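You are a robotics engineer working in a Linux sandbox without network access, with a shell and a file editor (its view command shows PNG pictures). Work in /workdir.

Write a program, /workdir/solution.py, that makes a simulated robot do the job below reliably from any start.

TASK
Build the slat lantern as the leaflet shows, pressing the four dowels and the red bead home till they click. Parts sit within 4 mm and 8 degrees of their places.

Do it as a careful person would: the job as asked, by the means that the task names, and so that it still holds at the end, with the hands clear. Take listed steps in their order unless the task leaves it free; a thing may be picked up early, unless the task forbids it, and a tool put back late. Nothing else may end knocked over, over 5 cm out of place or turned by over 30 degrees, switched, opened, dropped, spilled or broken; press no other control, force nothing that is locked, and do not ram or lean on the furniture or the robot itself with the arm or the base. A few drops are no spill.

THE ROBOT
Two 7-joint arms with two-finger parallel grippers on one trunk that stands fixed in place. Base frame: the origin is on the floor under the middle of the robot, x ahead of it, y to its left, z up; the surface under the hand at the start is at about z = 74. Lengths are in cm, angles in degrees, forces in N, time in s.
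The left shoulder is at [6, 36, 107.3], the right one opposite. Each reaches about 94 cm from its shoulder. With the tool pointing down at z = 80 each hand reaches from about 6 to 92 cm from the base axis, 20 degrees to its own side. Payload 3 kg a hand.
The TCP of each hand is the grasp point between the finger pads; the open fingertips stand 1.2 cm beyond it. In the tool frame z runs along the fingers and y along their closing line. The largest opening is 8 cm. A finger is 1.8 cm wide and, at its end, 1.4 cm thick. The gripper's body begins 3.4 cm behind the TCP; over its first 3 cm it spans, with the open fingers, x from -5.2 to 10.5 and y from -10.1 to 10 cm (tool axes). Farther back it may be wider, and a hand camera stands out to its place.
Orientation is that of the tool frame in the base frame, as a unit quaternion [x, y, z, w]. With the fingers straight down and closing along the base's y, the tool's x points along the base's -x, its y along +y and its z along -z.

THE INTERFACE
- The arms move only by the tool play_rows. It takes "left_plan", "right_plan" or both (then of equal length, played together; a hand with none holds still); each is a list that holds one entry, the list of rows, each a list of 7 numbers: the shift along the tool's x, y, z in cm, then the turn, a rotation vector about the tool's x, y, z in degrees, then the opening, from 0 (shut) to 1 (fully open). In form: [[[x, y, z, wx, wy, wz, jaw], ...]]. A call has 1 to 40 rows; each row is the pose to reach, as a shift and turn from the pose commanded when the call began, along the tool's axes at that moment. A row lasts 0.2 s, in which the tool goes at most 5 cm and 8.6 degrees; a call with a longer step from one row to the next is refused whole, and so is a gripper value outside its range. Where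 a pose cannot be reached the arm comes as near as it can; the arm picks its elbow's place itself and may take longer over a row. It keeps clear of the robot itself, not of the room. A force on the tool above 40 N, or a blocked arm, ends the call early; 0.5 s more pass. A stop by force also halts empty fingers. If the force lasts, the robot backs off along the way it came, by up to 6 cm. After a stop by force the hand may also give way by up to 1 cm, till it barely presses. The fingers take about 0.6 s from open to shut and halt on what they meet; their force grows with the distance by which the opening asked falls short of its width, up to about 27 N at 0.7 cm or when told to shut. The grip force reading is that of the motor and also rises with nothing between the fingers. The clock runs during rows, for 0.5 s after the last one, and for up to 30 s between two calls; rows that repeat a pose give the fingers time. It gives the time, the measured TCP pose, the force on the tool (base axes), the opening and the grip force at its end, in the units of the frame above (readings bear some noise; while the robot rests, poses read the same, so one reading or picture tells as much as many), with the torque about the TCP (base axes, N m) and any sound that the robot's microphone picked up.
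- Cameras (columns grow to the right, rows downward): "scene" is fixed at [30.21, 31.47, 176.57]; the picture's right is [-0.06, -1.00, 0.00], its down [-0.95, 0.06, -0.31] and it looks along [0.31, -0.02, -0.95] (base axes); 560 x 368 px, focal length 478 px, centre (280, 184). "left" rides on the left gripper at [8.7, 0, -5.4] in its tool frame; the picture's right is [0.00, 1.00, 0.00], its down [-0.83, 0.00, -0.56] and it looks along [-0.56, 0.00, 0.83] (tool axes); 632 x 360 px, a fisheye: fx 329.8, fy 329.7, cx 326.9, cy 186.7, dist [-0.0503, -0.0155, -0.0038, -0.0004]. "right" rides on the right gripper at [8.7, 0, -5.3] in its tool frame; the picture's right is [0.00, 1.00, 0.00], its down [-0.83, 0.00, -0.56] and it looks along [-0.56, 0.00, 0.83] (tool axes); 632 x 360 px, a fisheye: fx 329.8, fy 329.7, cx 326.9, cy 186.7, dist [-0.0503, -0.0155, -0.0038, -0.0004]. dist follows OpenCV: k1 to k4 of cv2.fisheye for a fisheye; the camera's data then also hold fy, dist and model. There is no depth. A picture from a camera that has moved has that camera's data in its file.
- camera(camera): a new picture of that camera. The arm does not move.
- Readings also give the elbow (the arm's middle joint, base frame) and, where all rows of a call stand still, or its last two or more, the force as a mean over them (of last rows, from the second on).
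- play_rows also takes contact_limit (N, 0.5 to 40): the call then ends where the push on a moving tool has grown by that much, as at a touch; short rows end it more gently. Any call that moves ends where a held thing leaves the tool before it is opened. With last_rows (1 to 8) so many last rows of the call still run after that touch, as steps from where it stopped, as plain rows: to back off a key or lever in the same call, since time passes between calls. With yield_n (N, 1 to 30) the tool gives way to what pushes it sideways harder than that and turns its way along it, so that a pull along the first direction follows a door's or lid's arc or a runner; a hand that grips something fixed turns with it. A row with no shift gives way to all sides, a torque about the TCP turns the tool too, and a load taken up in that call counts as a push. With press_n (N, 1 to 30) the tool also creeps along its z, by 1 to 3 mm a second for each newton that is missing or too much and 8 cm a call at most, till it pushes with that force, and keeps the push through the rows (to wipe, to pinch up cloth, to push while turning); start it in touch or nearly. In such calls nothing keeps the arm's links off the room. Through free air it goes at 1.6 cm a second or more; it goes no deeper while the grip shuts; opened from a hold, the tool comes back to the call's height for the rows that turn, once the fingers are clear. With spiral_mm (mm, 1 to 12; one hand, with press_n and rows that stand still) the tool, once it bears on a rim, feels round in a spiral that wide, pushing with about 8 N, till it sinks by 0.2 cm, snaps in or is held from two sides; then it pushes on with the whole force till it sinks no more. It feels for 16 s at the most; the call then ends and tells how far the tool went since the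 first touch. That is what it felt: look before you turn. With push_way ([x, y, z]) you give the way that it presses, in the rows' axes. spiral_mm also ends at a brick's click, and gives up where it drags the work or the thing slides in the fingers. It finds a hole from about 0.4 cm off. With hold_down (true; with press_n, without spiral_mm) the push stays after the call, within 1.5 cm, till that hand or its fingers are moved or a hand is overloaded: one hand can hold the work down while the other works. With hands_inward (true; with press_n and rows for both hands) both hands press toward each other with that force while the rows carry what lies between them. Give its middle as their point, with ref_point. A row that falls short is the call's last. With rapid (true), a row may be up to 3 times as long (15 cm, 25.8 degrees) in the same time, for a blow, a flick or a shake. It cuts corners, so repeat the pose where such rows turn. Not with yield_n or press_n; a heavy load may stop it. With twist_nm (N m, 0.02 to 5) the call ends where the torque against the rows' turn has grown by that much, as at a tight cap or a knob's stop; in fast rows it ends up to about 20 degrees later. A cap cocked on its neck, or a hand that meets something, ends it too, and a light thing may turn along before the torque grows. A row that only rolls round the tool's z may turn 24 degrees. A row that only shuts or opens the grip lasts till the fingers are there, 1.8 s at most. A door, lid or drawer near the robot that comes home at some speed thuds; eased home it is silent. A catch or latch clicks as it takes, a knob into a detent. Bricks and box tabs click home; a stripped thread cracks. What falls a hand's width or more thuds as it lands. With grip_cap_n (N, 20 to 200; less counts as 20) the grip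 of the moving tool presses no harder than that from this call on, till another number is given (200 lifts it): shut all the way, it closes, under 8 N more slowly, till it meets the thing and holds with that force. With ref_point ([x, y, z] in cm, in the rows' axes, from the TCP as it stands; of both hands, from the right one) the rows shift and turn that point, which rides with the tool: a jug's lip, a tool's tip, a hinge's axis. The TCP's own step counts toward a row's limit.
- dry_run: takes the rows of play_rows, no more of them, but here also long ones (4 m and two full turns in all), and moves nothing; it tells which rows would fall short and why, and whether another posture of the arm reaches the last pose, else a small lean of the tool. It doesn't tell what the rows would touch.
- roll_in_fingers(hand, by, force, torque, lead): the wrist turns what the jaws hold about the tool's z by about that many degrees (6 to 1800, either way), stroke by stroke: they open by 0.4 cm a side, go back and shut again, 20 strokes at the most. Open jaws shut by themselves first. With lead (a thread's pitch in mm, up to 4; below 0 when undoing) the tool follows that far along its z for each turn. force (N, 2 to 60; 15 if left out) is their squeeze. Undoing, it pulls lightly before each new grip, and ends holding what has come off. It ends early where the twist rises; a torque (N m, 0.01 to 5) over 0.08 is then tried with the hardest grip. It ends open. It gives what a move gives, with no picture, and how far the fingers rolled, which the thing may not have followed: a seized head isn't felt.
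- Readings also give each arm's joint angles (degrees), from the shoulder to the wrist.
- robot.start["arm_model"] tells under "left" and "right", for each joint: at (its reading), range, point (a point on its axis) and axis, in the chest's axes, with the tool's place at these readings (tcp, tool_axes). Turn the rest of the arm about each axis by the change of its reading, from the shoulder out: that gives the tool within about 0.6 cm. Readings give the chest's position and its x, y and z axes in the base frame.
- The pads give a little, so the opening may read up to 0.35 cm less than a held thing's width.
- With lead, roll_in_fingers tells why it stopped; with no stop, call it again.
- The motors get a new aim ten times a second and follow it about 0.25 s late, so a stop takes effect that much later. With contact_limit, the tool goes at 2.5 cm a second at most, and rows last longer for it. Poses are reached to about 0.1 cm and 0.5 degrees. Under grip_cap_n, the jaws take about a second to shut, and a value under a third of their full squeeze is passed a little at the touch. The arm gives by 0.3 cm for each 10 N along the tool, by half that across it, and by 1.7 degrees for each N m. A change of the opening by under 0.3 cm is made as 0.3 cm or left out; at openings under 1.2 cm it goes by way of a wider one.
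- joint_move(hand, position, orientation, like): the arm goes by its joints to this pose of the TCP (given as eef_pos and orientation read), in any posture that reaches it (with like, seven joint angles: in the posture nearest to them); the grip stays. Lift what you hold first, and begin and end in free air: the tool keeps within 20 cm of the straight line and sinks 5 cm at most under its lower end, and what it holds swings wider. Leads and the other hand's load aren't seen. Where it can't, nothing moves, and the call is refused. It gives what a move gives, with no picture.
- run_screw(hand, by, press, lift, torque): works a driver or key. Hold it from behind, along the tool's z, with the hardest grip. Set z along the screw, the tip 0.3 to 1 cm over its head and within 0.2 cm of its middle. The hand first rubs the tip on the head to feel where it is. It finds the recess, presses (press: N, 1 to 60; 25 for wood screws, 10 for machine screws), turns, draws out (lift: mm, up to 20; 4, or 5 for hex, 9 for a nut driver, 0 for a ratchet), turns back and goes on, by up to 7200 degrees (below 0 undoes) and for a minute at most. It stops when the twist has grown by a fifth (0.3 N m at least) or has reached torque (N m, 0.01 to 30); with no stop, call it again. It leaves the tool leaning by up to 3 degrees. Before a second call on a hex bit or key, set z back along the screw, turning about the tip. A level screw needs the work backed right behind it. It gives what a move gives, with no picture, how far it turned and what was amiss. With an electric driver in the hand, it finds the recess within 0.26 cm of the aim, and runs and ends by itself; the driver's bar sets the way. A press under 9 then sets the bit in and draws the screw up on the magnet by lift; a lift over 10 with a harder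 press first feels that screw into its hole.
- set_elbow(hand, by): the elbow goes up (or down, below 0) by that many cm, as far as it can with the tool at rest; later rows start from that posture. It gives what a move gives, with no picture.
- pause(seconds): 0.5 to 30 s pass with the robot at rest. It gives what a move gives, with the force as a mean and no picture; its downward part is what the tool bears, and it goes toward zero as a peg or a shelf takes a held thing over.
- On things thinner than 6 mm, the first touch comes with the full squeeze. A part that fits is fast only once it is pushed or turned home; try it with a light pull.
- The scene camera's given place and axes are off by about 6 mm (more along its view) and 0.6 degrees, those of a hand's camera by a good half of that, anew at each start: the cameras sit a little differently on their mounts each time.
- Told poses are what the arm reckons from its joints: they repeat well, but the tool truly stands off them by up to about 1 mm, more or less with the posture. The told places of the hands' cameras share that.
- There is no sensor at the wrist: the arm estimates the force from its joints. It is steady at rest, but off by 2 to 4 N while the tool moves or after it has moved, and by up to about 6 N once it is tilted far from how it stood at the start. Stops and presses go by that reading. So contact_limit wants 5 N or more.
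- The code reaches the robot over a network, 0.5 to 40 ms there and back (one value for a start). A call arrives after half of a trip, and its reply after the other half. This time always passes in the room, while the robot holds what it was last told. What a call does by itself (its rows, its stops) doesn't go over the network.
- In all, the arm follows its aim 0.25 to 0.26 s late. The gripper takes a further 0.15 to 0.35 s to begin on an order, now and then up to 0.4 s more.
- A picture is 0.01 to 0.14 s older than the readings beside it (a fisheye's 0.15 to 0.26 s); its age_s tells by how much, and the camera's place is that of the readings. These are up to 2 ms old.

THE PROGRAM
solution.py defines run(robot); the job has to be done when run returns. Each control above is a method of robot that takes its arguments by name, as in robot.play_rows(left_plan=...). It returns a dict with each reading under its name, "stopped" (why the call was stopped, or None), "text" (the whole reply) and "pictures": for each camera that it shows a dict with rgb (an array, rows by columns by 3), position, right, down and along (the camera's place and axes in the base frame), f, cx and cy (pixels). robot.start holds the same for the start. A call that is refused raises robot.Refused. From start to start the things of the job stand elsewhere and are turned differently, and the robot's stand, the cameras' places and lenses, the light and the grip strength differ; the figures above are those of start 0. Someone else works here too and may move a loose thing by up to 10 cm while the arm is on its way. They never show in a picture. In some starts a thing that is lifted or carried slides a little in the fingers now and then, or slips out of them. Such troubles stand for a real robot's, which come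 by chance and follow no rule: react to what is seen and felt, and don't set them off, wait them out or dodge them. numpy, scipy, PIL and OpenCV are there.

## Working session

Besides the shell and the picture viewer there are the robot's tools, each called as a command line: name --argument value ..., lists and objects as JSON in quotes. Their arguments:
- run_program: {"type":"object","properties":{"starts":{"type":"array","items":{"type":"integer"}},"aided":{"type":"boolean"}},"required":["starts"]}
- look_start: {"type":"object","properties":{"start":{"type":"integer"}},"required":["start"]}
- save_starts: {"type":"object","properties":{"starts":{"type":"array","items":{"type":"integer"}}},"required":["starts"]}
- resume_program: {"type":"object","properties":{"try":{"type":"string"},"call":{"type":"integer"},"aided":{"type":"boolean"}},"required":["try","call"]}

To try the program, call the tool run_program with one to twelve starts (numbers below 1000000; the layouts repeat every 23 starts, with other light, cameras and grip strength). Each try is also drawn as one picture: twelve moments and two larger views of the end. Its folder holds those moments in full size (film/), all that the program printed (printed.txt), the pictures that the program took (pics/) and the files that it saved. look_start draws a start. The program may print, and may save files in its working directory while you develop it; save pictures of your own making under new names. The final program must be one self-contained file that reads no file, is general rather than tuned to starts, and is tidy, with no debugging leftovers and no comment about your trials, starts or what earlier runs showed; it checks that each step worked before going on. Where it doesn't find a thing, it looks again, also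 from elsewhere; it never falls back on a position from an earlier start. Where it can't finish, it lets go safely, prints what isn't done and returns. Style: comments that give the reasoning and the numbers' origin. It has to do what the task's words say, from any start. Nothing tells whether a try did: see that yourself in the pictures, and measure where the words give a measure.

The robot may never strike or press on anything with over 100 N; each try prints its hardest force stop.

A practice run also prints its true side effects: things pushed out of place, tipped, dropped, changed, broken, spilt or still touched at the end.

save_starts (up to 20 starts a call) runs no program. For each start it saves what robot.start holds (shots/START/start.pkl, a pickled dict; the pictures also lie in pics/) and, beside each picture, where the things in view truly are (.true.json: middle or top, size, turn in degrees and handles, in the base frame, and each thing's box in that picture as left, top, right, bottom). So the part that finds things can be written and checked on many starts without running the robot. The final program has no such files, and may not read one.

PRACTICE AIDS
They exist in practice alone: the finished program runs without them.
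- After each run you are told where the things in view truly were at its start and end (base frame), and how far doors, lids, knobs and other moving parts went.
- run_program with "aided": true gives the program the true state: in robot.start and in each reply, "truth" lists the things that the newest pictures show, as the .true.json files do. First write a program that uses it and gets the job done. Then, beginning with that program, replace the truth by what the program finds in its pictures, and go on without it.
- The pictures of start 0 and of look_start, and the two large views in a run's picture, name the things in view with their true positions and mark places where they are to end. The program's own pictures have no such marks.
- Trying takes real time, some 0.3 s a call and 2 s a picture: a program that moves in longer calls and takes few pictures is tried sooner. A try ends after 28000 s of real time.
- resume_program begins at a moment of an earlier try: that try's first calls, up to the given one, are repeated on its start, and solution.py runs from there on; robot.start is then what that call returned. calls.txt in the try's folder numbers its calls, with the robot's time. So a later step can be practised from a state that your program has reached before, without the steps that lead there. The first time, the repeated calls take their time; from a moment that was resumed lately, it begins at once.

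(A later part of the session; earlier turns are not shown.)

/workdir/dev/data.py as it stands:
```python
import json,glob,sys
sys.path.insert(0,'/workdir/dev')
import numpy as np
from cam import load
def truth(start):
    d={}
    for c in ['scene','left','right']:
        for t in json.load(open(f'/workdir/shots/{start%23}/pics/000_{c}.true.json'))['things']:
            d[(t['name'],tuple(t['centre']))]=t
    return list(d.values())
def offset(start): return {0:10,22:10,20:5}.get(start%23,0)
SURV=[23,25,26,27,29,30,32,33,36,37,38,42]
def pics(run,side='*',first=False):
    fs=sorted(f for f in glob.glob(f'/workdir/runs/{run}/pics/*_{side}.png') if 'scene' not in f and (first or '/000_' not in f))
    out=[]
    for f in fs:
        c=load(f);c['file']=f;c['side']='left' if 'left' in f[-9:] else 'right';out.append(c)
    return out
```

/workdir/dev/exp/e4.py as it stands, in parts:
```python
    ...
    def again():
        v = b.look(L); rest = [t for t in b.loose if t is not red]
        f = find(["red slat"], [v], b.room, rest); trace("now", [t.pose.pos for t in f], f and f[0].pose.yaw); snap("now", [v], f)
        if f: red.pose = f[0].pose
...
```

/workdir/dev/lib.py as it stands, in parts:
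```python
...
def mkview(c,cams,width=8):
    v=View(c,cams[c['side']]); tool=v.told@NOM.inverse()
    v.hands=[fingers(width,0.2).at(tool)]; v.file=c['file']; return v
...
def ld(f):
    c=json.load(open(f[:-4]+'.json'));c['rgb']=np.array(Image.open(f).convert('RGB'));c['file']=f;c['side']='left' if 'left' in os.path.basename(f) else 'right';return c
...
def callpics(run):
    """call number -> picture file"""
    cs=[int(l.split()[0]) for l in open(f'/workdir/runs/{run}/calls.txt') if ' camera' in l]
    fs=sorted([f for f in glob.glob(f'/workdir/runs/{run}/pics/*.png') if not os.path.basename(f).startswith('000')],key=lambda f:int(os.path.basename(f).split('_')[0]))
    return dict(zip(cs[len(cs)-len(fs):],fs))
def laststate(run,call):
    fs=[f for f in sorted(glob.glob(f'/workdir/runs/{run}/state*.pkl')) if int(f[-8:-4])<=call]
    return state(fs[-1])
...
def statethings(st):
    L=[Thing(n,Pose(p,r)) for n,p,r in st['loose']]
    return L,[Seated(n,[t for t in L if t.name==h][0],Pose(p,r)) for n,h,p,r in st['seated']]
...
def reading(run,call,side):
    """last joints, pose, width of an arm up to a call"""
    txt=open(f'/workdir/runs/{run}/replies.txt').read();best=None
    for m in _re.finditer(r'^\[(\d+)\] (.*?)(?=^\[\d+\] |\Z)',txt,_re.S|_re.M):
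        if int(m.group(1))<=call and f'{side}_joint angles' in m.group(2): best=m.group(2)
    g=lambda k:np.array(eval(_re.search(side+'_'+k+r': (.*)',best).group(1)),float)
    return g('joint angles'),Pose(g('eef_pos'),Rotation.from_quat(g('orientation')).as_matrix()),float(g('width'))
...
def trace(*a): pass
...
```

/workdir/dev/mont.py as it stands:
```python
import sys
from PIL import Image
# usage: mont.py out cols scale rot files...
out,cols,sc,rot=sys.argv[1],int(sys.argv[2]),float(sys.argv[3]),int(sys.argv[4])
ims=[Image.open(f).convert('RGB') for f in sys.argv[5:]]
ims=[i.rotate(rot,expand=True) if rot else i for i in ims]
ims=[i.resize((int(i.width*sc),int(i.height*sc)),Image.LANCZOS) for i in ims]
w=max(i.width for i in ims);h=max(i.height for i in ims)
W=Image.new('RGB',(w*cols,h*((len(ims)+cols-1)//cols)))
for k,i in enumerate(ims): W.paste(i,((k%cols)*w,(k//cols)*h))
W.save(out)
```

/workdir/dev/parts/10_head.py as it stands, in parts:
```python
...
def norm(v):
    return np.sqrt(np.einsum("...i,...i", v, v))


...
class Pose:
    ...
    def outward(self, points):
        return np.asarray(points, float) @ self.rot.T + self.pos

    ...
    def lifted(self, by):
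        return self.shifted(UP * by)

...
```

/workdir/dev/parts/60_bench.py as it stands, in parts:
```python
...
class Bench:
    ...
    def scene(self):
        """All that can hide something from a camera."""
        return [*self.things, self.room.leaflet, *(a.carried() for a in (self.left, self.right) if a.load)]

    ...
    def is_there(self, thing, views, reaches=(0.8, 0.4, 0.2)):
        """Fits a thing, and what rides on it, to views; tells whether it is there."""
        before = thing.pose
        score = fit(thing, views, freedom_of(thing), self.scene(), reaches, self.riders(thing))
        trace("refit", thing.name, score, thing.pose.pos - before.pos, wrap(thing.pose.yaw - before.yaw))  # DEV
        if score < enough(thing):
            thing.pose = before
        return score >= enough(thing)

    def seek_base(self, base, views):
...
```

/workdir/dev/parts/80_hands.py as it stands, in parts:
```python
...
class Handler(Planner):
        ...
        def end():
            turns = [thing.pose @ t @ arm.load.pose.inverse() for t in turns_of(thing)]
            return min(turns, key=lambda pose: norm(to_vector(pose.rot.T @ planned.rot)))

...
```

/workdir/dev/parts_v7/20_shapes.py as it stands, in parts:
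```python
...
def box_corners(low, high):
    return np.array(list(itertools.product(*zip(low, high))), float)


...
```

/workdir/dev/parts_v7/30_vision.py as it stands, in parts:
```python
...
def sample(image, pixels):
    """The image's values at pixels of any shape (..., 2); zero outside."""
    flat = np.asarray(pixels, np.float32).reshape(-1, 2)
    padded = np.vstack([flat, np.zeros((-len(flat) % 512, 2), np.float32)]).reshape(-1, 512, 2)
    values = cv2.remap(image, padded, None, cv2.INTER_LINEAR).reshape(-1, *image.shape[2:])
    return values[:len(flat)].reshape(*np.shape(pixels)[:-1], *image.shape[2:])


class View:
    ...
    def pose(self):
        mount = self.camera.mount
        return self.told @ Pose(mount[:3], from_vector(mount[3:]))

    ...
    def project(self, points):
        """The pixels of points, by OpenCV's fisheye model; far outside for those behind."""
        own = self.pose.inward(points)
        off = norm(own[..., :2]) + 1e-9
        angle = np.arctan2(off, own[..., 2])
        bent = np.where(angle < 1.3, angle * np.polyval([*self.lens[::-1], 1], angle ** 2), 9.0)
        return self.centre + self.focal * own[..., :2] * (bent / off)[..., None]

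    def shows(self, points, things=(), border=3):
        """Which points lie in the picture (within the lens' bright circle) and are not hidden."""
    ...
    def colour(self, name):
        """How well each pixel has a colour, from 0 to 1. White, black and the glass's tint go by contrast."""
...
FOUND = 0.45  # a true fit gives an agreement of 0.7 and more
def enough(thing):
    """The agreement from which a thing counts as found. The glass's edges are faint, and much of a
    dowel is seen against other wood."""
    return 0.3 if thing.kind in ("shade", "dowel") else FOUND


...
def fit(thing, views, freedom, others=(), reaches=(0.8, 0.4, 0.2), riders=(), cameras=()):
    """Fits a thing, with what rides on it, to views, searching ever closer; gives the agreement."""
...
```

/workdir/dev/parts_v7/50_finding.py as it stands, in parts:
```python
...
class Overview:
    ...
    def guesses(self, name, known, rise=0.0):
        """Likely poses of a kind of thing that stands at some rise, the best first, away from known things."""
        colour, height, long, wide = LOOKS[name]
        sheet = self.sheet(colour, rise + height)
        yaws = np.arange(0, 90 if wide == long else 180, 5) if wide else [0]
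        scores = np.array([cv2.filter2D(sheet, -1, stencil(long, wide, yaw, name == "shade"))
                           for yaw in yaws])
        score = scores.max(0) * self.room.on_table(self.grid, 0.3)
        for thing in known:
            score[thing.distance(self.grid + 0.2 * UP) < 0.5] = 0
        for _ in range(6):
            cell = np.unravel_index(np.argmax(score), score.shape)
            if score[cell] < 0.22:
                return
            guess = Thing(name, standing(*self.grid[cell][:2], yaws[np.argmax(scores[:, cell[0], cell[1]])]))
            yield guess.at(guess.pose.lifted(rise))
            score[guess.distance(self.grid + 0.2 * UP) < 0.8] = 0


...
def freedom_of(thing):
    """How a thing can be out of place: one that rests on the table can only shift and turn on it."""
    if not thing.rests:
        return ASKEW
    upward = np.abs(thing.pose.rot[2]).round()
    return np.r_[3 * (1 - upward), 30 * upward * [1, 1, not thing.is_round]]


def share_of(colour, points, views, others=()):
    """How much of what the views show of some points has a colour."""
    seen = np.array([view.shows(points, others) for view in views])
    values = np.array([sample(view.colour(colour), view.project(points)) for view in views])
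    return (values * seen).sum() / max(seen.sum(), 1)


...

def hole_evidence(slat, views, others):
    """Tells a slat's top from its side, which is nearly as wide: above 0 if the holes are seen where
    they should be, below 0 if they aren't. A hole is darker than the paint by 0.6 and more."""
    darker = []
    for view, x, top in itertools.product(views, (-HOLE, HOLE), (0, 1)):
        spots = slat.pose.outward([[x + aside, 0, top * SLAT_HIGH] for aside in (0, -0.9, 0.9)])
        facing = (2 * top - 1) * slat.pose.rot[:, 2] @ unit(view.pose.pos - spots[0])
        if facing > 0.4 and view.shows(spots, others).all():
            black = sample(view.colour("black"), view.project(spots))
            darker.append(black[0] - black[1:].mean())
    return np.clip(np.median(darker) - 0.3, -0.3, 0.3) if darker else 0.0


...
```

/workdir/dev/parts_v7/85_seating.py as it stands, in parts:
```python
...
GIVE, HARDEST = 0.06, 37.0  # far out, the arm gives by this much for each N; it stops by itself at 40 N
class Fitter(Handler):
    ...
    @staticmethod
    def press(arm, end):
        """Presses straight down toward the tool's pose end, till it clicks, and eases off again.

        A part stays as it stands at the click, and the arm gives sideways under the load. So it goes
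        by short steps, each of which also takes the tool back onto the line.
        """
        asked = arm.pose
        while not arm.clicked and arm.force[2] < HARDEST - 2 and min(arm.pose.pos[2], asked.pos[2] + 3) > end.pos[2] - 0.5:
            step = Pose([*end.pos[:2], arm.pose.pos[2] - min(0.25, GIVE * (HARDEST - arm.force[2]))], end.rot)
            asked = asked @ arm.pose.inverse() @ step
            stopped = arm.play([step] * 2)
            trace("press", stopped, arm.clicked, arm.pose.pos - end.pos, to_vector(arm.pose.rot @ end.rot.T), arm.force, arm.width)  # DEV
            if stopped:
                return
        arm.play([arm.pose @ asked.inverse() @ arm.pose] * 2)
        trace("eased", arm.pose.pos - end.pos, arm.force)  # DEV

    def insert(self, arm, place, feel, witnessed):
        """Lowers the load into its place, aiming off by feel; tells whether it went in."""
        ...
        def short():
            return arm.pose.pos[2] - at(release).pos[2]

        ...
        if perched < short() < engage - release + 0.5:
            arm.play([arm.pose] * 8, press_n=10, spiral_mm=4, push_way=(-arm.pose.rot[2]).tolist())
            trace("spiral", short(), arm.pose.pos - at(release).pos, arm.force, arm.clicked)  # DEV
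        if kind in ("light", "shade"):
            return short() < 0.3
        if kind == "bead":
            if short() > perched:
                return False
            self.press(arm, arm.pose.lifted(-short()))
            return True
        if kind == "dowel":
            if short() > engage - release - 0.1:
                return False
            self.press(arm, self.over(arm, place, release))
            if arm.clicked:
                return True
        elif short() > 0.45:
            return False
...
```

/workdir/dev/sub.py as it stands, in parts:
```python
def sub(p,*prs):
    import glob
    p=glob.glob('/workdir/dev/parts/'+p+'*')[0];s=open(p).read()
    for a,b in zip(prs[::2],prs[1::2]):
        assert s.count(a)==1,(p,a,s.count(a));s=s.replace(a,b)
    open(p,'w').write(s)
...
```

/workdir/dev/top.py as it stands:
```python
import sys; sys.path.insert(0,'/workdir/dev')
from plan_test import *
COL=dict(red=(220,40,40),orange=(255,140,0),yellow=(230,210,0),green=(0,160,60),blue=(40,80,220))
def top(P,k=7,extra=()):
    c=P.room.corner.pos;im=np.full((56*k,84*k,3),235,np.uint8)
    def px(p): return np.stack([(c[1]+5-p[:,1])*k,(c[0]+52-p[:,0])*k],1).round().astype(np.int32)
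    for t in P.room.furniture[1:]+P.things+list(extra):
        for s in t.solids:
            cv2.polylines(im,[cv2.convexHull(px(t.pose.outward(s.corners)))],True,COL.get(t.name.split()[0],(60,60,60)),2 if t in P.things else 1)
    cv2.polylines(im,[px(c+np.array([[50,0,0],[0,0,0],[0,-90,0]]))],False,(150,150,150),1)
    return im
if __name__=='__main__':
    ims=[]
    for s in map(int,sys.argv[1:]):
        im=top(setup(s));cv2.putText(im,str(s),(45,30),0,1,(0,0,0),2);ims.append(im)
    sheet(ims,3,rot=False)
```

```bash
cd /workdir && grep -n "=====\|TROUBLE" runs/030_start128/trace.txt | cut -c1-170 | head -50; python3 dev/top.py 13
```

```text
11:[25] ===== tea light : build tea light left [70.48 -0.46 74.  ] -4 0 5.26 (0.00,0.00,2.40 r[  0.   0. 180.])
24:[40] ===== shade : shift blue slat left [73.9  27.85 74.  ] 0 0 3.30 (55.10,6.80,74.00 r[ 0.  0. 90.])
34:[54] ===== shade : shift orange slat left [58.14 20.83 74.  ] 0 0 3.30 (64.10,27.80,74.00 r[0. 0. 0.])
44:[67] ===== shade : build shade left [61.94  0.87 74.  ] 0 0 7.30 (0.00,0.00,2.40 r[  0.   0. 180.])
61:[82] ===== dowel : build dowel left [ 79.55 -12.59  74.4 ] 36 0 2.30 (-4.30,-4.30,0.95 r[  0.   0. 180.])
84:[109] ===== dowel : build dowel left [79.62 -8.46 74.4 ] 28 0 2.30 (-4.30,4.30,0.95 r[  0.   0. 180.])
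105:[134] ===== dowel : build dowel left [79.73 -4.49 74.4 ] 20 0 2.30 (4.30,-4.30,0.95 r[  0.   0. 180.])
129:[161] ===== dowel : build dowel left [79.78 -0.51 74.4 ] 12 0 2.30 (4.30,4.30,0.95 r[  0.   0. 180.])
151:[187] ===== red slat : build red slat left [65.67 42.64 74.  ] 0 0 3.30 (-0.00,-4.30,2.40 r[0. 0. 0.])
168:[204] ===== red slat : push red slat left [76.43 47.83 74.  ] 16 180 0.00 (Push(spot=array([0. , 0.9, 1.5]), way=array([ 0., -1., -0.]), longest=12, in_hole=False), n
174:[213] ===== red slat : build red slat left [76.47 43.42 74.  ] 0 0 3.30 (0.00,4.30,2.40 r[  0.   0. 180.])
195:[230] ===== orange slat : build orange slat left [75.87 32.37 74.  ] 0 0 3.30 (-4.30,0.00,3.90 r[ -0.  -0. -90.])
211:[245] ===== orange slat : build orange slat left [64.08 27.74 74.  ] 0 0 3.30 (4.30,0.00,3.90 r[ -0.  -0. -90.])
227:[260] ===== yellow slat : build yellow slat left [75.84 36.84 74.  ] 0 0 3.30 (0.00,-4.30,5.40 r[ 0.  0. -0.])
243:[275] ===== yellow slat : push yellow slat left [59.84 48.41 74.  ] 24 180 0.00 (Push(spot=array([ 0. , -0.9,  1.5]), way=array([-0.,  1.,  0.]), longest=12, in_hole=
250:[285] ===== yellow slat : push yellow slat left [59.6  46.76 74.  ] 8 180 0.00 (Push(spot=array([ 0. , -0.9,  1.5]), way=array([-0.,  1.,  0.]), longest=12, in_hole=F
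257:[294] ===== yellow slat : build yellow slat left [59.06 43.4  74.  ] 0 0 3.30 (0.00,4.30,5.40 r[ 0.  0. -0.])
273:[308] ===== green slat : build green slat left [60.95 37.09 74.  ] 0 0 3.30 (-4.30,0.00,6.90 r[ 0.  0. 90.])
289:[323] ===== green slat : shift green slat left [88.13 45.19 74.  ] 4 0 3.40 (62.60,-2.20,74.00 r[0. 0. 0.])
300:[343] ===== green slat : build green slat left [62.58 -2.29 74.  ] 0 0 3.30 (4.30,-0.00,6.90 r[ -0.  -0. -90.])
316:[357] ===== blue slat : build blue slat left [60.82 32.48 74.  ] 0 0 3.30 (0.00,-4.30,8.40 r[ 0.  0. -0.])
332:[372] ===== blue slat : build blue slat left [55.12  6.86 74.  ] 0 0 3.30 (0.00,4.30,8.40 r[ 0.  0. -0.])
339:[380] TROUBLE the left hand was stopped on its way (stopped in row 11 (left hand): the held thing left the tool; the commanded pose is now the measured one)
357:[405] TROUBLE no blue slat is to be found
374:[427] TROUBLE no blue slat is to be found
391:[449] TROUBLE no blue slat is to be found
409:[472] TROUBLE no blue slat is to be found
427:[495] TROUBLE no blue slat is to be found
445:[518] TROUBLE no blue slat is to be found
462:[540] TROUBLE no blue slat is to be found
480:[563] TROUBLE no blue slat is to be found
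```

View /workdir/v/a.png

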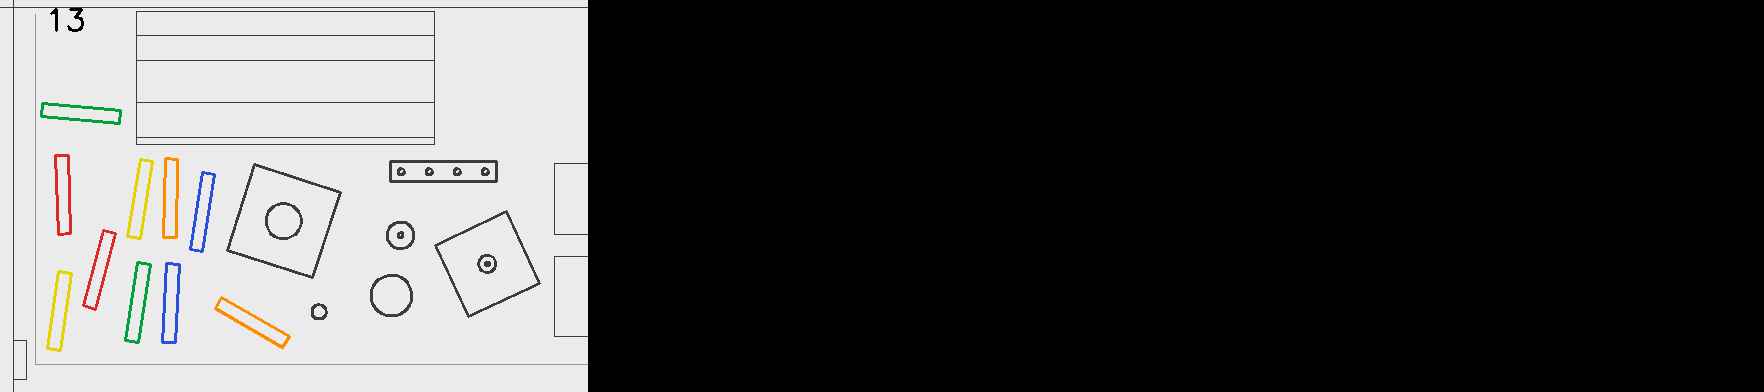

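```bash
cd /workdir && cp -r dev/parts dev/parts_v8 && cat dev/sub.py && cat /tmp/r2.py && grep -n "=====\|TROUBLE\|refit\|missing\|anyhow" runs/030_start136/trace.txt | cut -c1-190 | sed -n 1,200p | grep -v "refit" | head -70
```

```text
def sub(p,*prs):
    import glob
    p=glob.glob('/workdir/dev/parts/'+p+'*')[0];s=open(p).read()
    for a,b in zip(prs[::2],prs[1::2]):
        assert s.count(a)==1,(p,a,s.count(a));s=s.replace(a,b)
    open(p,'w').write(s)
def cut(p,a,b,new):
    """replace from a (inclusive) to b (exclusive; None = end)"""
    import glob
    p=glob.glob('/workdir/dev/parts/'+p+'*')[0];s=open(p).read()
    assert s.count(a)==1,(p,a,s.count(a));i=s.index(a);j=len(s) if b is None else s.index(b,i+1)
    open(p,'w').write(s[:i]+new+s[j:])
import sys; sys.path.insert(0,'/workdir/dev')
from lib import *
runs=sorted(glob.glob('/workdir/runs/030_*')+glob.glob('/workdir/runs/029_*')+glob.glob('/workdir/runs/025_*'))[int(sys.argv[1])::2]
sheet0=Overview.sheet
for r in runs:
    run=os.path.basename(r);s=int(run.split('start')[1])%23
    k=int(sorted(glob.glob(r+'/state*.pkl'))[0][-8:-4]);b=builder(run,k);views=tourviews(run,k,11)
    true=standing(79.45,-6.55+offset(s),90);known=[t for t in b.loose if t.kind in('base','roof')];out=[]
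    for var in (0,1):
        ov=Overview(views,b.room)
        if var: ov.sheet=lambda c,h:np.minimum(sheet0(ov,c,h),sheet0(ov,c,0.2))
        G=list(ov.guesses('rack',known));i=int(np.argmin([norm(g.pose.pos-true.pos) for g in G]));g=G[i];e=(g.pose.pos-true.pos)[:2].round(1)
        o=[*known,b.room.leaflet];sc=fit(g,best_views(g,views,o,5),freedom_of(g),o,(1,.5,.3));out.append(f'{i}{e}{sc:.2f}')
    E=[]
    for t in b.loose:
        if t.kind=='slat':
            sv=best_views(t,views,b.loose)
            E+=[share_of(t.solids[0].colour,t.pose.outward(box_corners([x-.1,-.5,.4],[x+.1,.5,1.1])),sv,[u for u in b.loose if u is not t]) for x in(-5.1,5.1)]
    print(run[9:],s,*out,f'ends {min(E):.2f}',flush=True)
11:[25] ===== tea light : build tea light left [61.32 15.01 74.  ] 0 0 5.26 (0.00,0.00,2.40 r[  -0.   -0. -105.])
24:[40] ===== shade : shift blue slat left [76.13 26.86 74.  ] 0 0 3.30 (59.50,8.10,74.00 r[ 0.  0. 90.])
34:[54] ===== shade : build shade left [65.24 -0.77 74.  ] 0 0 7.30 (0.00,0.00,2.40 r[  -0.   -0. -105.])
41:[61] TROUBLE the left hand was stopped on its way (stopped in row 21 (left hand): the held thing left the tool; the commanded pose is now the measured one)
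66:[85] anyhow rack []
67:[85] missing rack None None
68:[85] anyhow dowel [(0.44, array([78.18, -3.96, 74.4 ]), 90, True), (0.44, array([78.18, -3.9 , 74.4 ]), 90, True), (0.44, array([78.18, -4.19, 74.4 ]), 90, True)]
69:[85] missing dowel (78.22,1.20,74.40 r[90.  -0.3 -0.3]) 90.00
70:[85] anyhow dowel []
71:[85] missing dowel None None
72:[85] anyhow dowel []
73:[85] missing dowel None None
74:[85] anyhow dowel []
75:[85] missing dowel None None
76:[85] ===== dowel : build dowel right [78.22  1.2  74.4 ] -44 0 2.30 (-4.30,-4.30,0.95 r[  0.   0. -30.])
78:[88] TROUBLE the right hand was stopped on its way (stopped in row 38 (right hand): the force on the tool changed by as much as was asked; the commanded pose now lies on the row's line, a
107:[110] anyhow rack [(0.66, array([79.41, -6.62, 75.17]), 0, True)]
108:[110] missing rack (79.41,-6.62,74.00 r[ 0.   0.  90.1]) 0.00
109:[110] ===== dowel : build dowel left [ 79.42 -12.62  74.4 ] 36 0 2.30 (-4.30,-4.30,0.95 r[  -0.   -0. -105.])
130:[135] ===== dowel : build dowel left [79.46 -8.5  74.4 ] 28 0 2.30 (4.30,-4.30,0.95 r[  -0.   -0. -105.])
151:[160] ===== dowel : build dowel left [79.38 -4.48 74.4 ] 20 0 2.30 (-4.30,4.30,0.95 r[  -0.   -0. -120.])
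173:[186] ===== dowel : build dowel left [79.38 -0.5  74.4 ] 12 0 2.30 (4.30,4.30,0.95 r[  -0.   -0. -105.])
194:[211] ===== red slat : build red slat left [60.19 42.24 74.  ] 0 0 3.30 (-0.00,-4.30,2.40 r[  0.   0. 180.])
210:[227] ===== red slat : push red slat left [83.72 48.3  74.  ] 24 180 0.00 (Push(spot=array([ 4.5, -0.9,  1.5]), way=array([-0.,  1.,  0.]), longest=3.5, in_hole=False), np.float64(3.5))
217:[238] TROUBLE the red slat hasn't gone where it was pushed
241:[260] ===== red slat : push red slat left [84.43 48.79 74.  ] 24 270 0.00 (Push(spot=array([4.3, 0. , 1.5]), way=array([1, 0, 0]), longest=12, in_hole=True), np.float64(7.5))
248:[271] TROUBLE the red slat hasn't gone where it was pushed
275:[294] anyhow red slat [(1.16, array([89.49, 48.07, 74.75]), 0, True), (1.17, array([89.48, 48.07, 74.75]), 0, True), (0.88, array([89.38, 47.99, 74.9 ]), 90, True), (0.88, array([89.38, 
276:[294] missing red slat (89.48,48.07,74.00 r[ 0.  -0.  -8.1]) 0.00
277:[294] TROUBLE there is no way to get at the red slat
301:[316] TROUBLE there is no way to get at the red slat
326:[339] TROUBLE there is no way to get at the red slat
350:[361] TROUBLE there is no way to get at the red slat
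375:[384] TROUBLE there is no way to get at the red slat
400:[407] TROUBLE there is no way to get at the red slat
425:[430] TROUBLE there is no way to get at the red slat
```

```bash
cd /workdir/dev && cat > /tmp/e1.py <<'EOF'
import sys; sys.path.insert(0,'/workdir/dev')
from sub import *
# 1 bead press
sub('85','''    def press(arm, end):
        """Presses straight down toward the tool's pose end, till it clicks, and eases off again.
''','''    def press(arm, end, beyond=0.5):
        """Presses straight down toward the tool's pose end, or a little beyond, till it clicks; then eases off.
''','''        asked = arm.pose
        while not arm.clicked and arm.force[2] < HARDEST - 2 and min(arm.pose.pos[2], asked.pos[2] + 3) > end.pos[2] - 0.5:
''','''        asked, deepest = arm.pose, end.pos[2] - beyond
        while not arm.clicked and arm.force[2] < HARDEST - 2 and min(arm.pose.pos[2], asked.pos[2] + 3) > deepest:
''','''            self.press(arm, arm.pose.lifted(-short()))
''','''            # Should the bead slide in the fingers, their tips must not come down on the knob.
            self.press(arm, arm.pose.lifted(-short()), 0.15)
''')
# 2 rack
sub('50','''        sheet = self.sheet(colour, rise + height)
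''','''        sheet = self.sheet(colour, rise + height)
        if name == "rack":  # the roof is of the same wood; lying behind the rack, it shows in the upper cut alone
            sheet = np.minimum(sheet, self.sheet(colour, rise + 0.2))
''')
sub('30','''    """The agreement from which a thing counts as found. The glass's edges are faint, and much of a
    dowel is seen against other wood."""
    return 0.3 if thing.kind in ("shade", "dowel") else FOUND
''','''    """The agreement from which a thing counts as found. The glass's edges are faint, and much of a
    dowel or the rack is seen against other wood."""
    return {"shade": 0.3, "dowel": 0.3, "rack": 0.38}.get(thing.kind, FOUND)
''')
# 3 ends of a slat
sub('50','''def hole_evidence(''','''def is_whole(slat, views, others):
    """A slat that has been shifted along itself still fits by its long edges; but then one end is bare."""
    ends = [slat.pose.outward(box_corners([x - 0.1, -0.5, 0.4], [x + 0.1, 0.5, 1.1])) for x in (-5.1, 5.1)]
    return all(share_of(slat.solids[0].colour, end, views, [t for t in others if t is not slat], 1) > 0.25 for end in ends)


def hole_evidence(''','''def share_of(colour, points, views, others=()):
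    """How much of what the views show of some points has a colour."""
    seen = np.array([view.shows(points, others) for view in views])
    values = np.array([sample(view.colour(colour), view.project(points)) for view in views])
    return (values * seen).sum() / max(seen.sum(), 1)
''','''def share_of(colour, points, views, others=(), unseen=0.0):
    """How much of what the views show of some points has a colour; unseen, if they show none of them."""
    seen = np.array([view.shows(points, others) for view in views])
    values = np.array([sample(view.colour(colour), view.project(points)) for view in views])
    return (values * seen).sum() / seen.sum() if seen.any() else unseen
''')
sub('60','''        if score < enough(thing):
            thing.pose = before
        return score >= enough(thing)
''','''        if score < enough(thing) or thing.kind == "slat" and not is_whole(thing, views, self.scene()):
            thing.pose = before
            return False
        return True
''')
EOF
python3 /tmp/e1.py
cat > /tmp/ends.py <<'EOF'
import sys; sys.path.insert(0,'/workdir/dev')
from lib import *
import re
# end-colour share on hover views (the "over X slat" snaps) and after-put views
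runs=sorted(glob.glob('/workdir/runs/030_*')+glob.glob('/workdir/runs/029_*')+glob.glob('/workdir/runs/025_*'))[int(sys.argv[1])::2]
for r in runs:
    run=os.path.basename(r);out=[];cp=callpics(run)
    T=open(r+'/trace.txt').read().split('\n');last=None
    for l in T:
        m=re.match(r'\[(\d+)\] ===== .* : (\w+) (\w+ slat) (\w+) \[(.*?)\]',l)
        if m: last=(int(m[1]),m[3],np.array(m[5].split(),float),m[4]);continue
        if '=====' in l: last=None
        m=re.match(r'\[(\d+)\] refit (\w+ slat) ([\d.]+)',l)
        if m and last and int(m[1]) in cp:
            k=int(m[1]);st,cams=laststate(run,last[0]);L,S=statethings(st)
            t=min([u for u in L if u.name==last[1]],key=lambda u:norm(u.pose.pos-last[2]))
            v=mkview(ld(cp[k]),cams,reading(run,k,last[3])[2])
            sc=fit(t,[v],freedom_of(t),L+S)
            e=[share_of(t.solids[0].colour,t.pose.outward(box_corners([x-.1,-.5,.4],[x+.1,.5,1.1])),[v],[u for u in L+S if u is not t],9) for x in(-5.1,5.1)]
            if min(e)<.7 or sc<.6: out.append(f'{k}:{t.name[:3]} {sc:.2f} {e[0]:.2f} {e[1]:.2f}')
            last=None
    print(run[9:],' | '.join(out),flush=True)
EOF
(python3 /tmp/ends.py 0 > /tmp/en0.txt 2>&1 &); python3 /tmp/ends.py 1 > /tmp/en1.txt 2>&1; sleep 5; cat /tmp/en0.txt /tmp/en1.txt
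```

```text
101 
105 
110 
113 321:gre 0.00 0.50 0.00
92 
97 
115 
117 
119 
121 
123 
125 
127 
129 
131 
133 
135 
137 224:gre 0.43 1.00 0.00
102 
106 
111 62:ora 0.00 0.00 0.50 | 89:ora 0.49 1.00 0.98
114 
96 
98 
116 
118 
120 
122 
124 
126 442:blu 0.64 0.00 1.00
128 
130 
132 
134 
136 265:red 0.51 1.00 0.00
138 
```

```bash
cd /workdir && grep -n "^\[4[3-6][0-9]\]" runs/029_start126/trace.txt | cut -c1-170 | head -24; grep "^\[2[23][0-9]\]" runs/030_start136/trace.txt | cut -c1-170; python3 dev/mont.py v/a.png 2 0.8 0 runs/029_start126/s0442_*.jpg runs/030_start136/s023[0-9]_*.jpg runs/030_start136/s0265*.jpg
```

```text
379:[430] lifted None 1.76 [ 0.8  1.6 -2. ]
380:[431] travel left 10 None [78.39 18.11 88.1 ] [  3.6  48.7  14.4  74.5 -11.9  58.2 -65.3] [ 34.8   32.11 122.09]
381:[432] lantern 0.69 [-0.   -0.04  0.  ] -0.50 
382:[432] load blue slat 0.96 (-0.15,0.16,-0.02 r[-0.2  0.2 -0.1])
383:[432] aim [-0.12 -0.33  0.11] [ 0.06 -0.38 -0.58] [  3.6  48.7  14.4  74.5 -11.9  58.2 -65.3]
384:[434] lower None [-0.03 -0.06  0.06] [ 0.3  1.1 -0.7] 1.76
385:[435] lantern 0.69 [-0.02 -0.04  0.  ] 0.37 
386:[435] load blue slat 0.99 (-0.01,-0.01,0.01 r[ 0.2 -0.2 -0. ])
387:[435] in (0.01,-0.05,0.67 r[ 0.1  0.  -0.6]) 0.06
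388:[438] lantern 0.75 [0.   0.02 0.  ] -0.04 
389:[438] sits blue slat 1.00 [-0.04 -0.01 -0.03] (-0.01,-4.26,8.37 r[  0.    0.  179.5]) top [-0.01 -4.26  9.87]
390:[438] ===== blue slat : build blue slat left [55.16  2.4  74.  ] 0 0 3.30 (0.00,4.30,8.40 r[ 0.  0. -0.])
391:[441] travel left 2 None [55.22  2.46 82.06] [ 15.7  31.7  18.3 116.6 -17.   34.2 -44.1] [ 27.7   27.21 130.11]
392:[442] refit blue slat 0.64 [0.64 0.24 0.  ] 0.72
393:[443] down None [0.02 0.03 0.05] [-0.1  0.7  0.8] [ 18.4  40.4  14.6 113.2 -20.6  29.  -41.5]
394:[444] gripped blue slat 1.76 [-0.8  1.3 -0.3] (-0.04,0.00,1.55 r[180.    0.    0.6])
395:[445] lifted None 1.76 [ 0.5 -0.1 -1.4]
396:[446] travel left 12 None [69.82 17.23 88.3 ] [  1.6  34.2  16.7 100.2 -13.1  47.4 -61.1] [ 30.23  32.99 129.  ]
397:[447] lantern 0.57 [ 0.05 -0.03  0.  ] 0.06 
398:[447] load blue slat 0.79 (0.90,-0.12,-0.02 r[ 0.4 -0.3  0.3])
399:[447] aim [ 0.   -0.95  0.02] [-0.14 -0.16 -0.21] [  1.6  34.2  16.7 100.2 -13.1  47.4 -61.1]
400:[448] travel left 2 None [69.81 16.29 88.28] [  2.4  34.6  16.8  99.4 -13.2  47.8 -60.3] [ 30.3   32.6  128.77]
401:[449] lantern 0.62 [-0.    0.03  0.  ] 0.03 
402:[449] load blue slat 0.78 (0.03,0.02,0.01 r[ 0.4  0.  -0. ])
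[220] travel left 14 None [77.23 15.98 88.38] [ 16.6  46.   -1.1  77.6   0.6  56.  -70.8] [ 33.3   28.01 123.3 ]
[221] lantern 0.68 [ 0.02 -0.09  0.  ] -0.11 
[221] load red slat 0.96 (-0.00,0.11,-0.08 r[-0.3  0.  -0.3])
[221] aim [-0.15 -0.07 -0.05] [-0.05  0.23 -0.08] [ 16.6  46.   -1.1  77.6   0.6  56.  -70.8]
[223] lower None [-0.    0.01  0.05] [-3.  -0.9 -0.6] 1.76
[224] lantern 0.69 [-0.01  0.01  0.  ] 0.18 
[224] load red slat 0.96 (0.01,0.02,0.02 r[-0.  -0.1  0.1])
[224] in (0.02,-0.07,6.67 r[ 0.3 -0.2 -0.7]) 0.33
[227] lantern 0.81 [-0.   -0.02  0.  ] -0.36 
[227] sits red slat 0.97 [-0.01 -0.01 -0.11] (-0.01,-4.29,2.29 r[  0.    0.  179.6]) top [-0.01 -4.29  3.79]
[227] ===== red slat : push red slat left [83.72 48.3  74.  ] 24 180 0.00 (Push(spot=array([ 4.5, -0.9,  1.5]), way=array([-0.,  1.,  0.]), longest=3.5, in_hole=False), n
[229] posture [  1.3  45.4  20.   77.2 -16.5  59.8 -62.7] [ 0.09 -0.04 -0.34  0.01  0.47 -0.01 -0.28] [ 33.91  32.51 124.01]
[232] travel left 3 None [79.18 48.13 82.29] [ 12.3  53.3 -23.3  82.1  -7.4  43.3  85.4] [ 35.9   32.81 120.09]
[233] refit red slat 0.96 [-0.01 -0.1   0.  ] -0.55
[234] down None [-0.02  0.03 -0.06] [-1.  -1.8 -1.3] [  8.9  61.2 -22.4  77.6  -6.6  38.7  84.5]
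[235] pushed None 3.50 3.52 [-2.4  0.3 -1.5]
[238] refit red slat 0.43 [0.35 1.81 0.  ] -25.21
[238] TROUBLE the red slat hasn't gone where it was pushed
[239] travel left 3 None [58.05 35.7  96.99] [ 10.7   3.  -10.4 131.    0.9  46.1  -0.1] [ 15.9   35.71 138.39]
```

View /workdir/v/a.png

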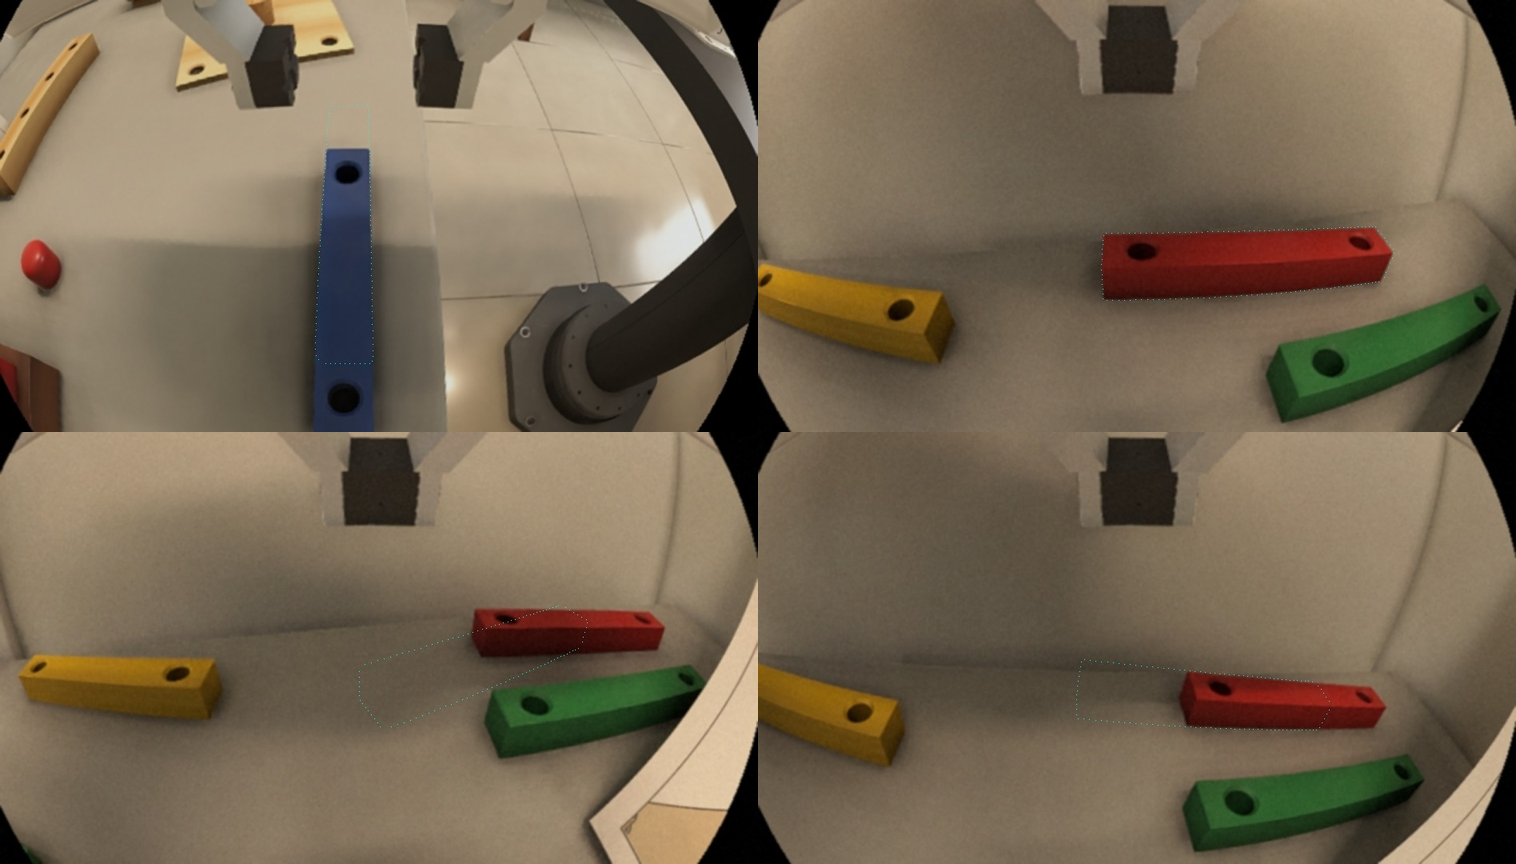

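```bash
cd /workdir/dev && cat mvwhy.py mvload.py mvrun.py moved.py | head -150; ls ../runs/030_start136/state*
```

```text
from mvload import *
from collections import Counter
P=mv(sys.argv[1]);name=sys.argv[2];xy=np.array(eval(sys.argv[3]));t=min(P.named(name),key=lambda t:norm(t.pose.pos[:2]-xy));A=P.left;sp=P.space()
for push in pulls(t)+(pushes(t) if sys.argv[4:] else []):
    H=(claws if push.in_hole else hooks)(t,A,push);ok=[h for h in H if P.blockers(A,sp,approach(h.pose),0) is not None]
    sw=list(P.sweep(t,push));fr=list(P.freeing(t,A,push))
    c=Counter(x.split(':')[0] for h in H for x in parts(P,A,sp,h.pose,0))
    print('hole' if push.in_hole else 'side',t.pose.outward(push.spot)[:2].round(1),(t.pose.rot@push.way)[:2].round(1),'hooks',len(H),len(ok),'sweep',len(sw) and sw[-1][0],'freeing',[(float(l),[b.name for b in B]) for l,B in fr][:3],'opts',[[b.name for b in o.blockers] for o in P.push_options(t,A,push,fr)][:3], '' if ok else c.most_common(3))
from why import *
from top import top
def mv(tag):
    s=int(tag.split('_')[1]);P=setup(s);L,S=pickle.load(open(f'/workdir/dev/exp/mv_{tag}.pkl','rb'))
    P.loose=[Thing(n,Pose(p,r)) for n,p,r in L];P.seated=[Seated(n,P.named(h)[0],Pose(p,r)) for n,h,p,r in S];return P
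if __name__=='__main__':
    ims=[]
    for g in sys.argv[1:]:
        im=top(mv(g),6);cv2.putText(im,g,(45,30),0,.8,(0,0,0),2);ims.append(im)
    sheet(ims,3,rot=False)
from mvload import *
for g in sys.argv[1:]:
    P=mv(g);print(g,end=' ')
    for k in range(int(os.environ.get('N',8))):
        log=[];t0=time.time()
        if not P.open_steps(): break
        try: act(P,P.open_steps()[0],log)
        except Trouble: print(log[-1],f'{time.time()-t0:.0f}s',end=' ');break
        print(log[-1]+(f'({time.time()-t0:.0f}s)' if time.time()-t0>6 else ''),end=' ',flush=True)
    print(flush=True)
"""Monte Carlo: the target is moved by 3-10 cm before a pick; is there still a plan?  moved.py SEED layouts"""
from plan_test import *
import plan_test
def clone(P):
    Q=copy.copy(P);Q.left,Q.right=copy.copy(P.left),copy.copy(P.right);m={t:copy.copy(t) for t in P.things}
    Q.loose=[m[t] for t in P.loose];Q.seated=[m[t] for t in P.seated];Q.failed=[]
    for t in Q.seated: t.holder=m[t.holder]
    return Q,m
def moved(Q,t,rng):
    sp=Q.space(without=[t,*Q.on(t)])
    for _ in range(50):
        d=rng.uniform(3,10)*turn('z',rng.uniform(0,360))[:,0];u=t.at(t.pose.shifted(d))
        if not sp.touched(u,0.3)-{Q.room.table} and Q.room.on_table(u.pose.outward(u.bounds*.9)).all(): t.pose=u.pose;return d
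if __name__=='__main__':
  seed=int(sys.argv[1])
  for s in [int(a) for a in sys.argv[2:]]:
    rng=np.random.default_rng(seed*100+s);P=setup(s);n=0;seen=set()
    for k in range(40):
        names=P.open_steps()
        if not names: break
        try: o=P.next_option(names[0])
        except Trouble: break
        t=o.thing
        if t in P.loose and t not in seen:
            seen.add(t);Q,m=clone(P);u=m[t];p0=u.pose.pos.copy();d=moved(Q,u,rng);n+=1
            easy=d is None or o.action=='build' and u.kind!='light' and Q.options([u],True,False,())[:1] and not Q.options([u],True,False,())[0].blockers if u.name==names[0] else False
            if not easy:
                log=[];t0=time.time();p1=u.pose.pos.copy();ok=True;save=[(x.name,x.pose.pos,x.pose.rot) for x in Q.loose],[(x.name,x.holder.name,x.place.pos,x.place.rot) for x in Q.seated]
                try:
                    for j in range(30):
                        if u not in Q.loose: break
                        act(Q,Q.open_steps()[0],log)
                        if u in Q.loose and norm(u.pose.pos-p1)>1 and log[-1].startswith('SHIFT'): break
                    else: ok=False
                except Trouble: ok=False
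                if not ok or any('!' in l for l in log):
                    print('FAIL' if not ok else 'WARN',s,k,u.name,p0[:2].round(1),p1[:2].round(1),round(u.pose.yaw),f'{time.time()-t0:.0f}s',' '.join(log[-4:]),flush=True)
                    pickle.dump(save,open(f'/workdir/dev/exp/mv_{seed}_{s}_{k}.pkl','wb'))
        act(P,names[0],[])
    print('done',s,n,flush=True)
../runs/030_start136/state0025.pkl
../runs/030_start136/state0040.pkl
../runs/030_start136/state0054.pkl
../runs/030_start136/state0085.pkl
../runs/030_start136/state0110.pkl
../runs/030_start136/state0135.pkl
../runs/030_start136/state0160.pkl
../runs/030_start136/state0186.pkl
../runs/030_start136/state0211.pkl
../runs/030_start136/state0227.pkl
../runs/030_start136/state0260.pkl
../runs/030_start136/state0294.pkl
../runs/030_start136/state0316.pkl
../runs/030_start136/state0339.pkl
../runs/030_start136/state0361.pkl
../runs/030_start136/state0384.pkl
../runs/030_start136/state0407.pkl
../runs/030_start136/state0430.pkl
```

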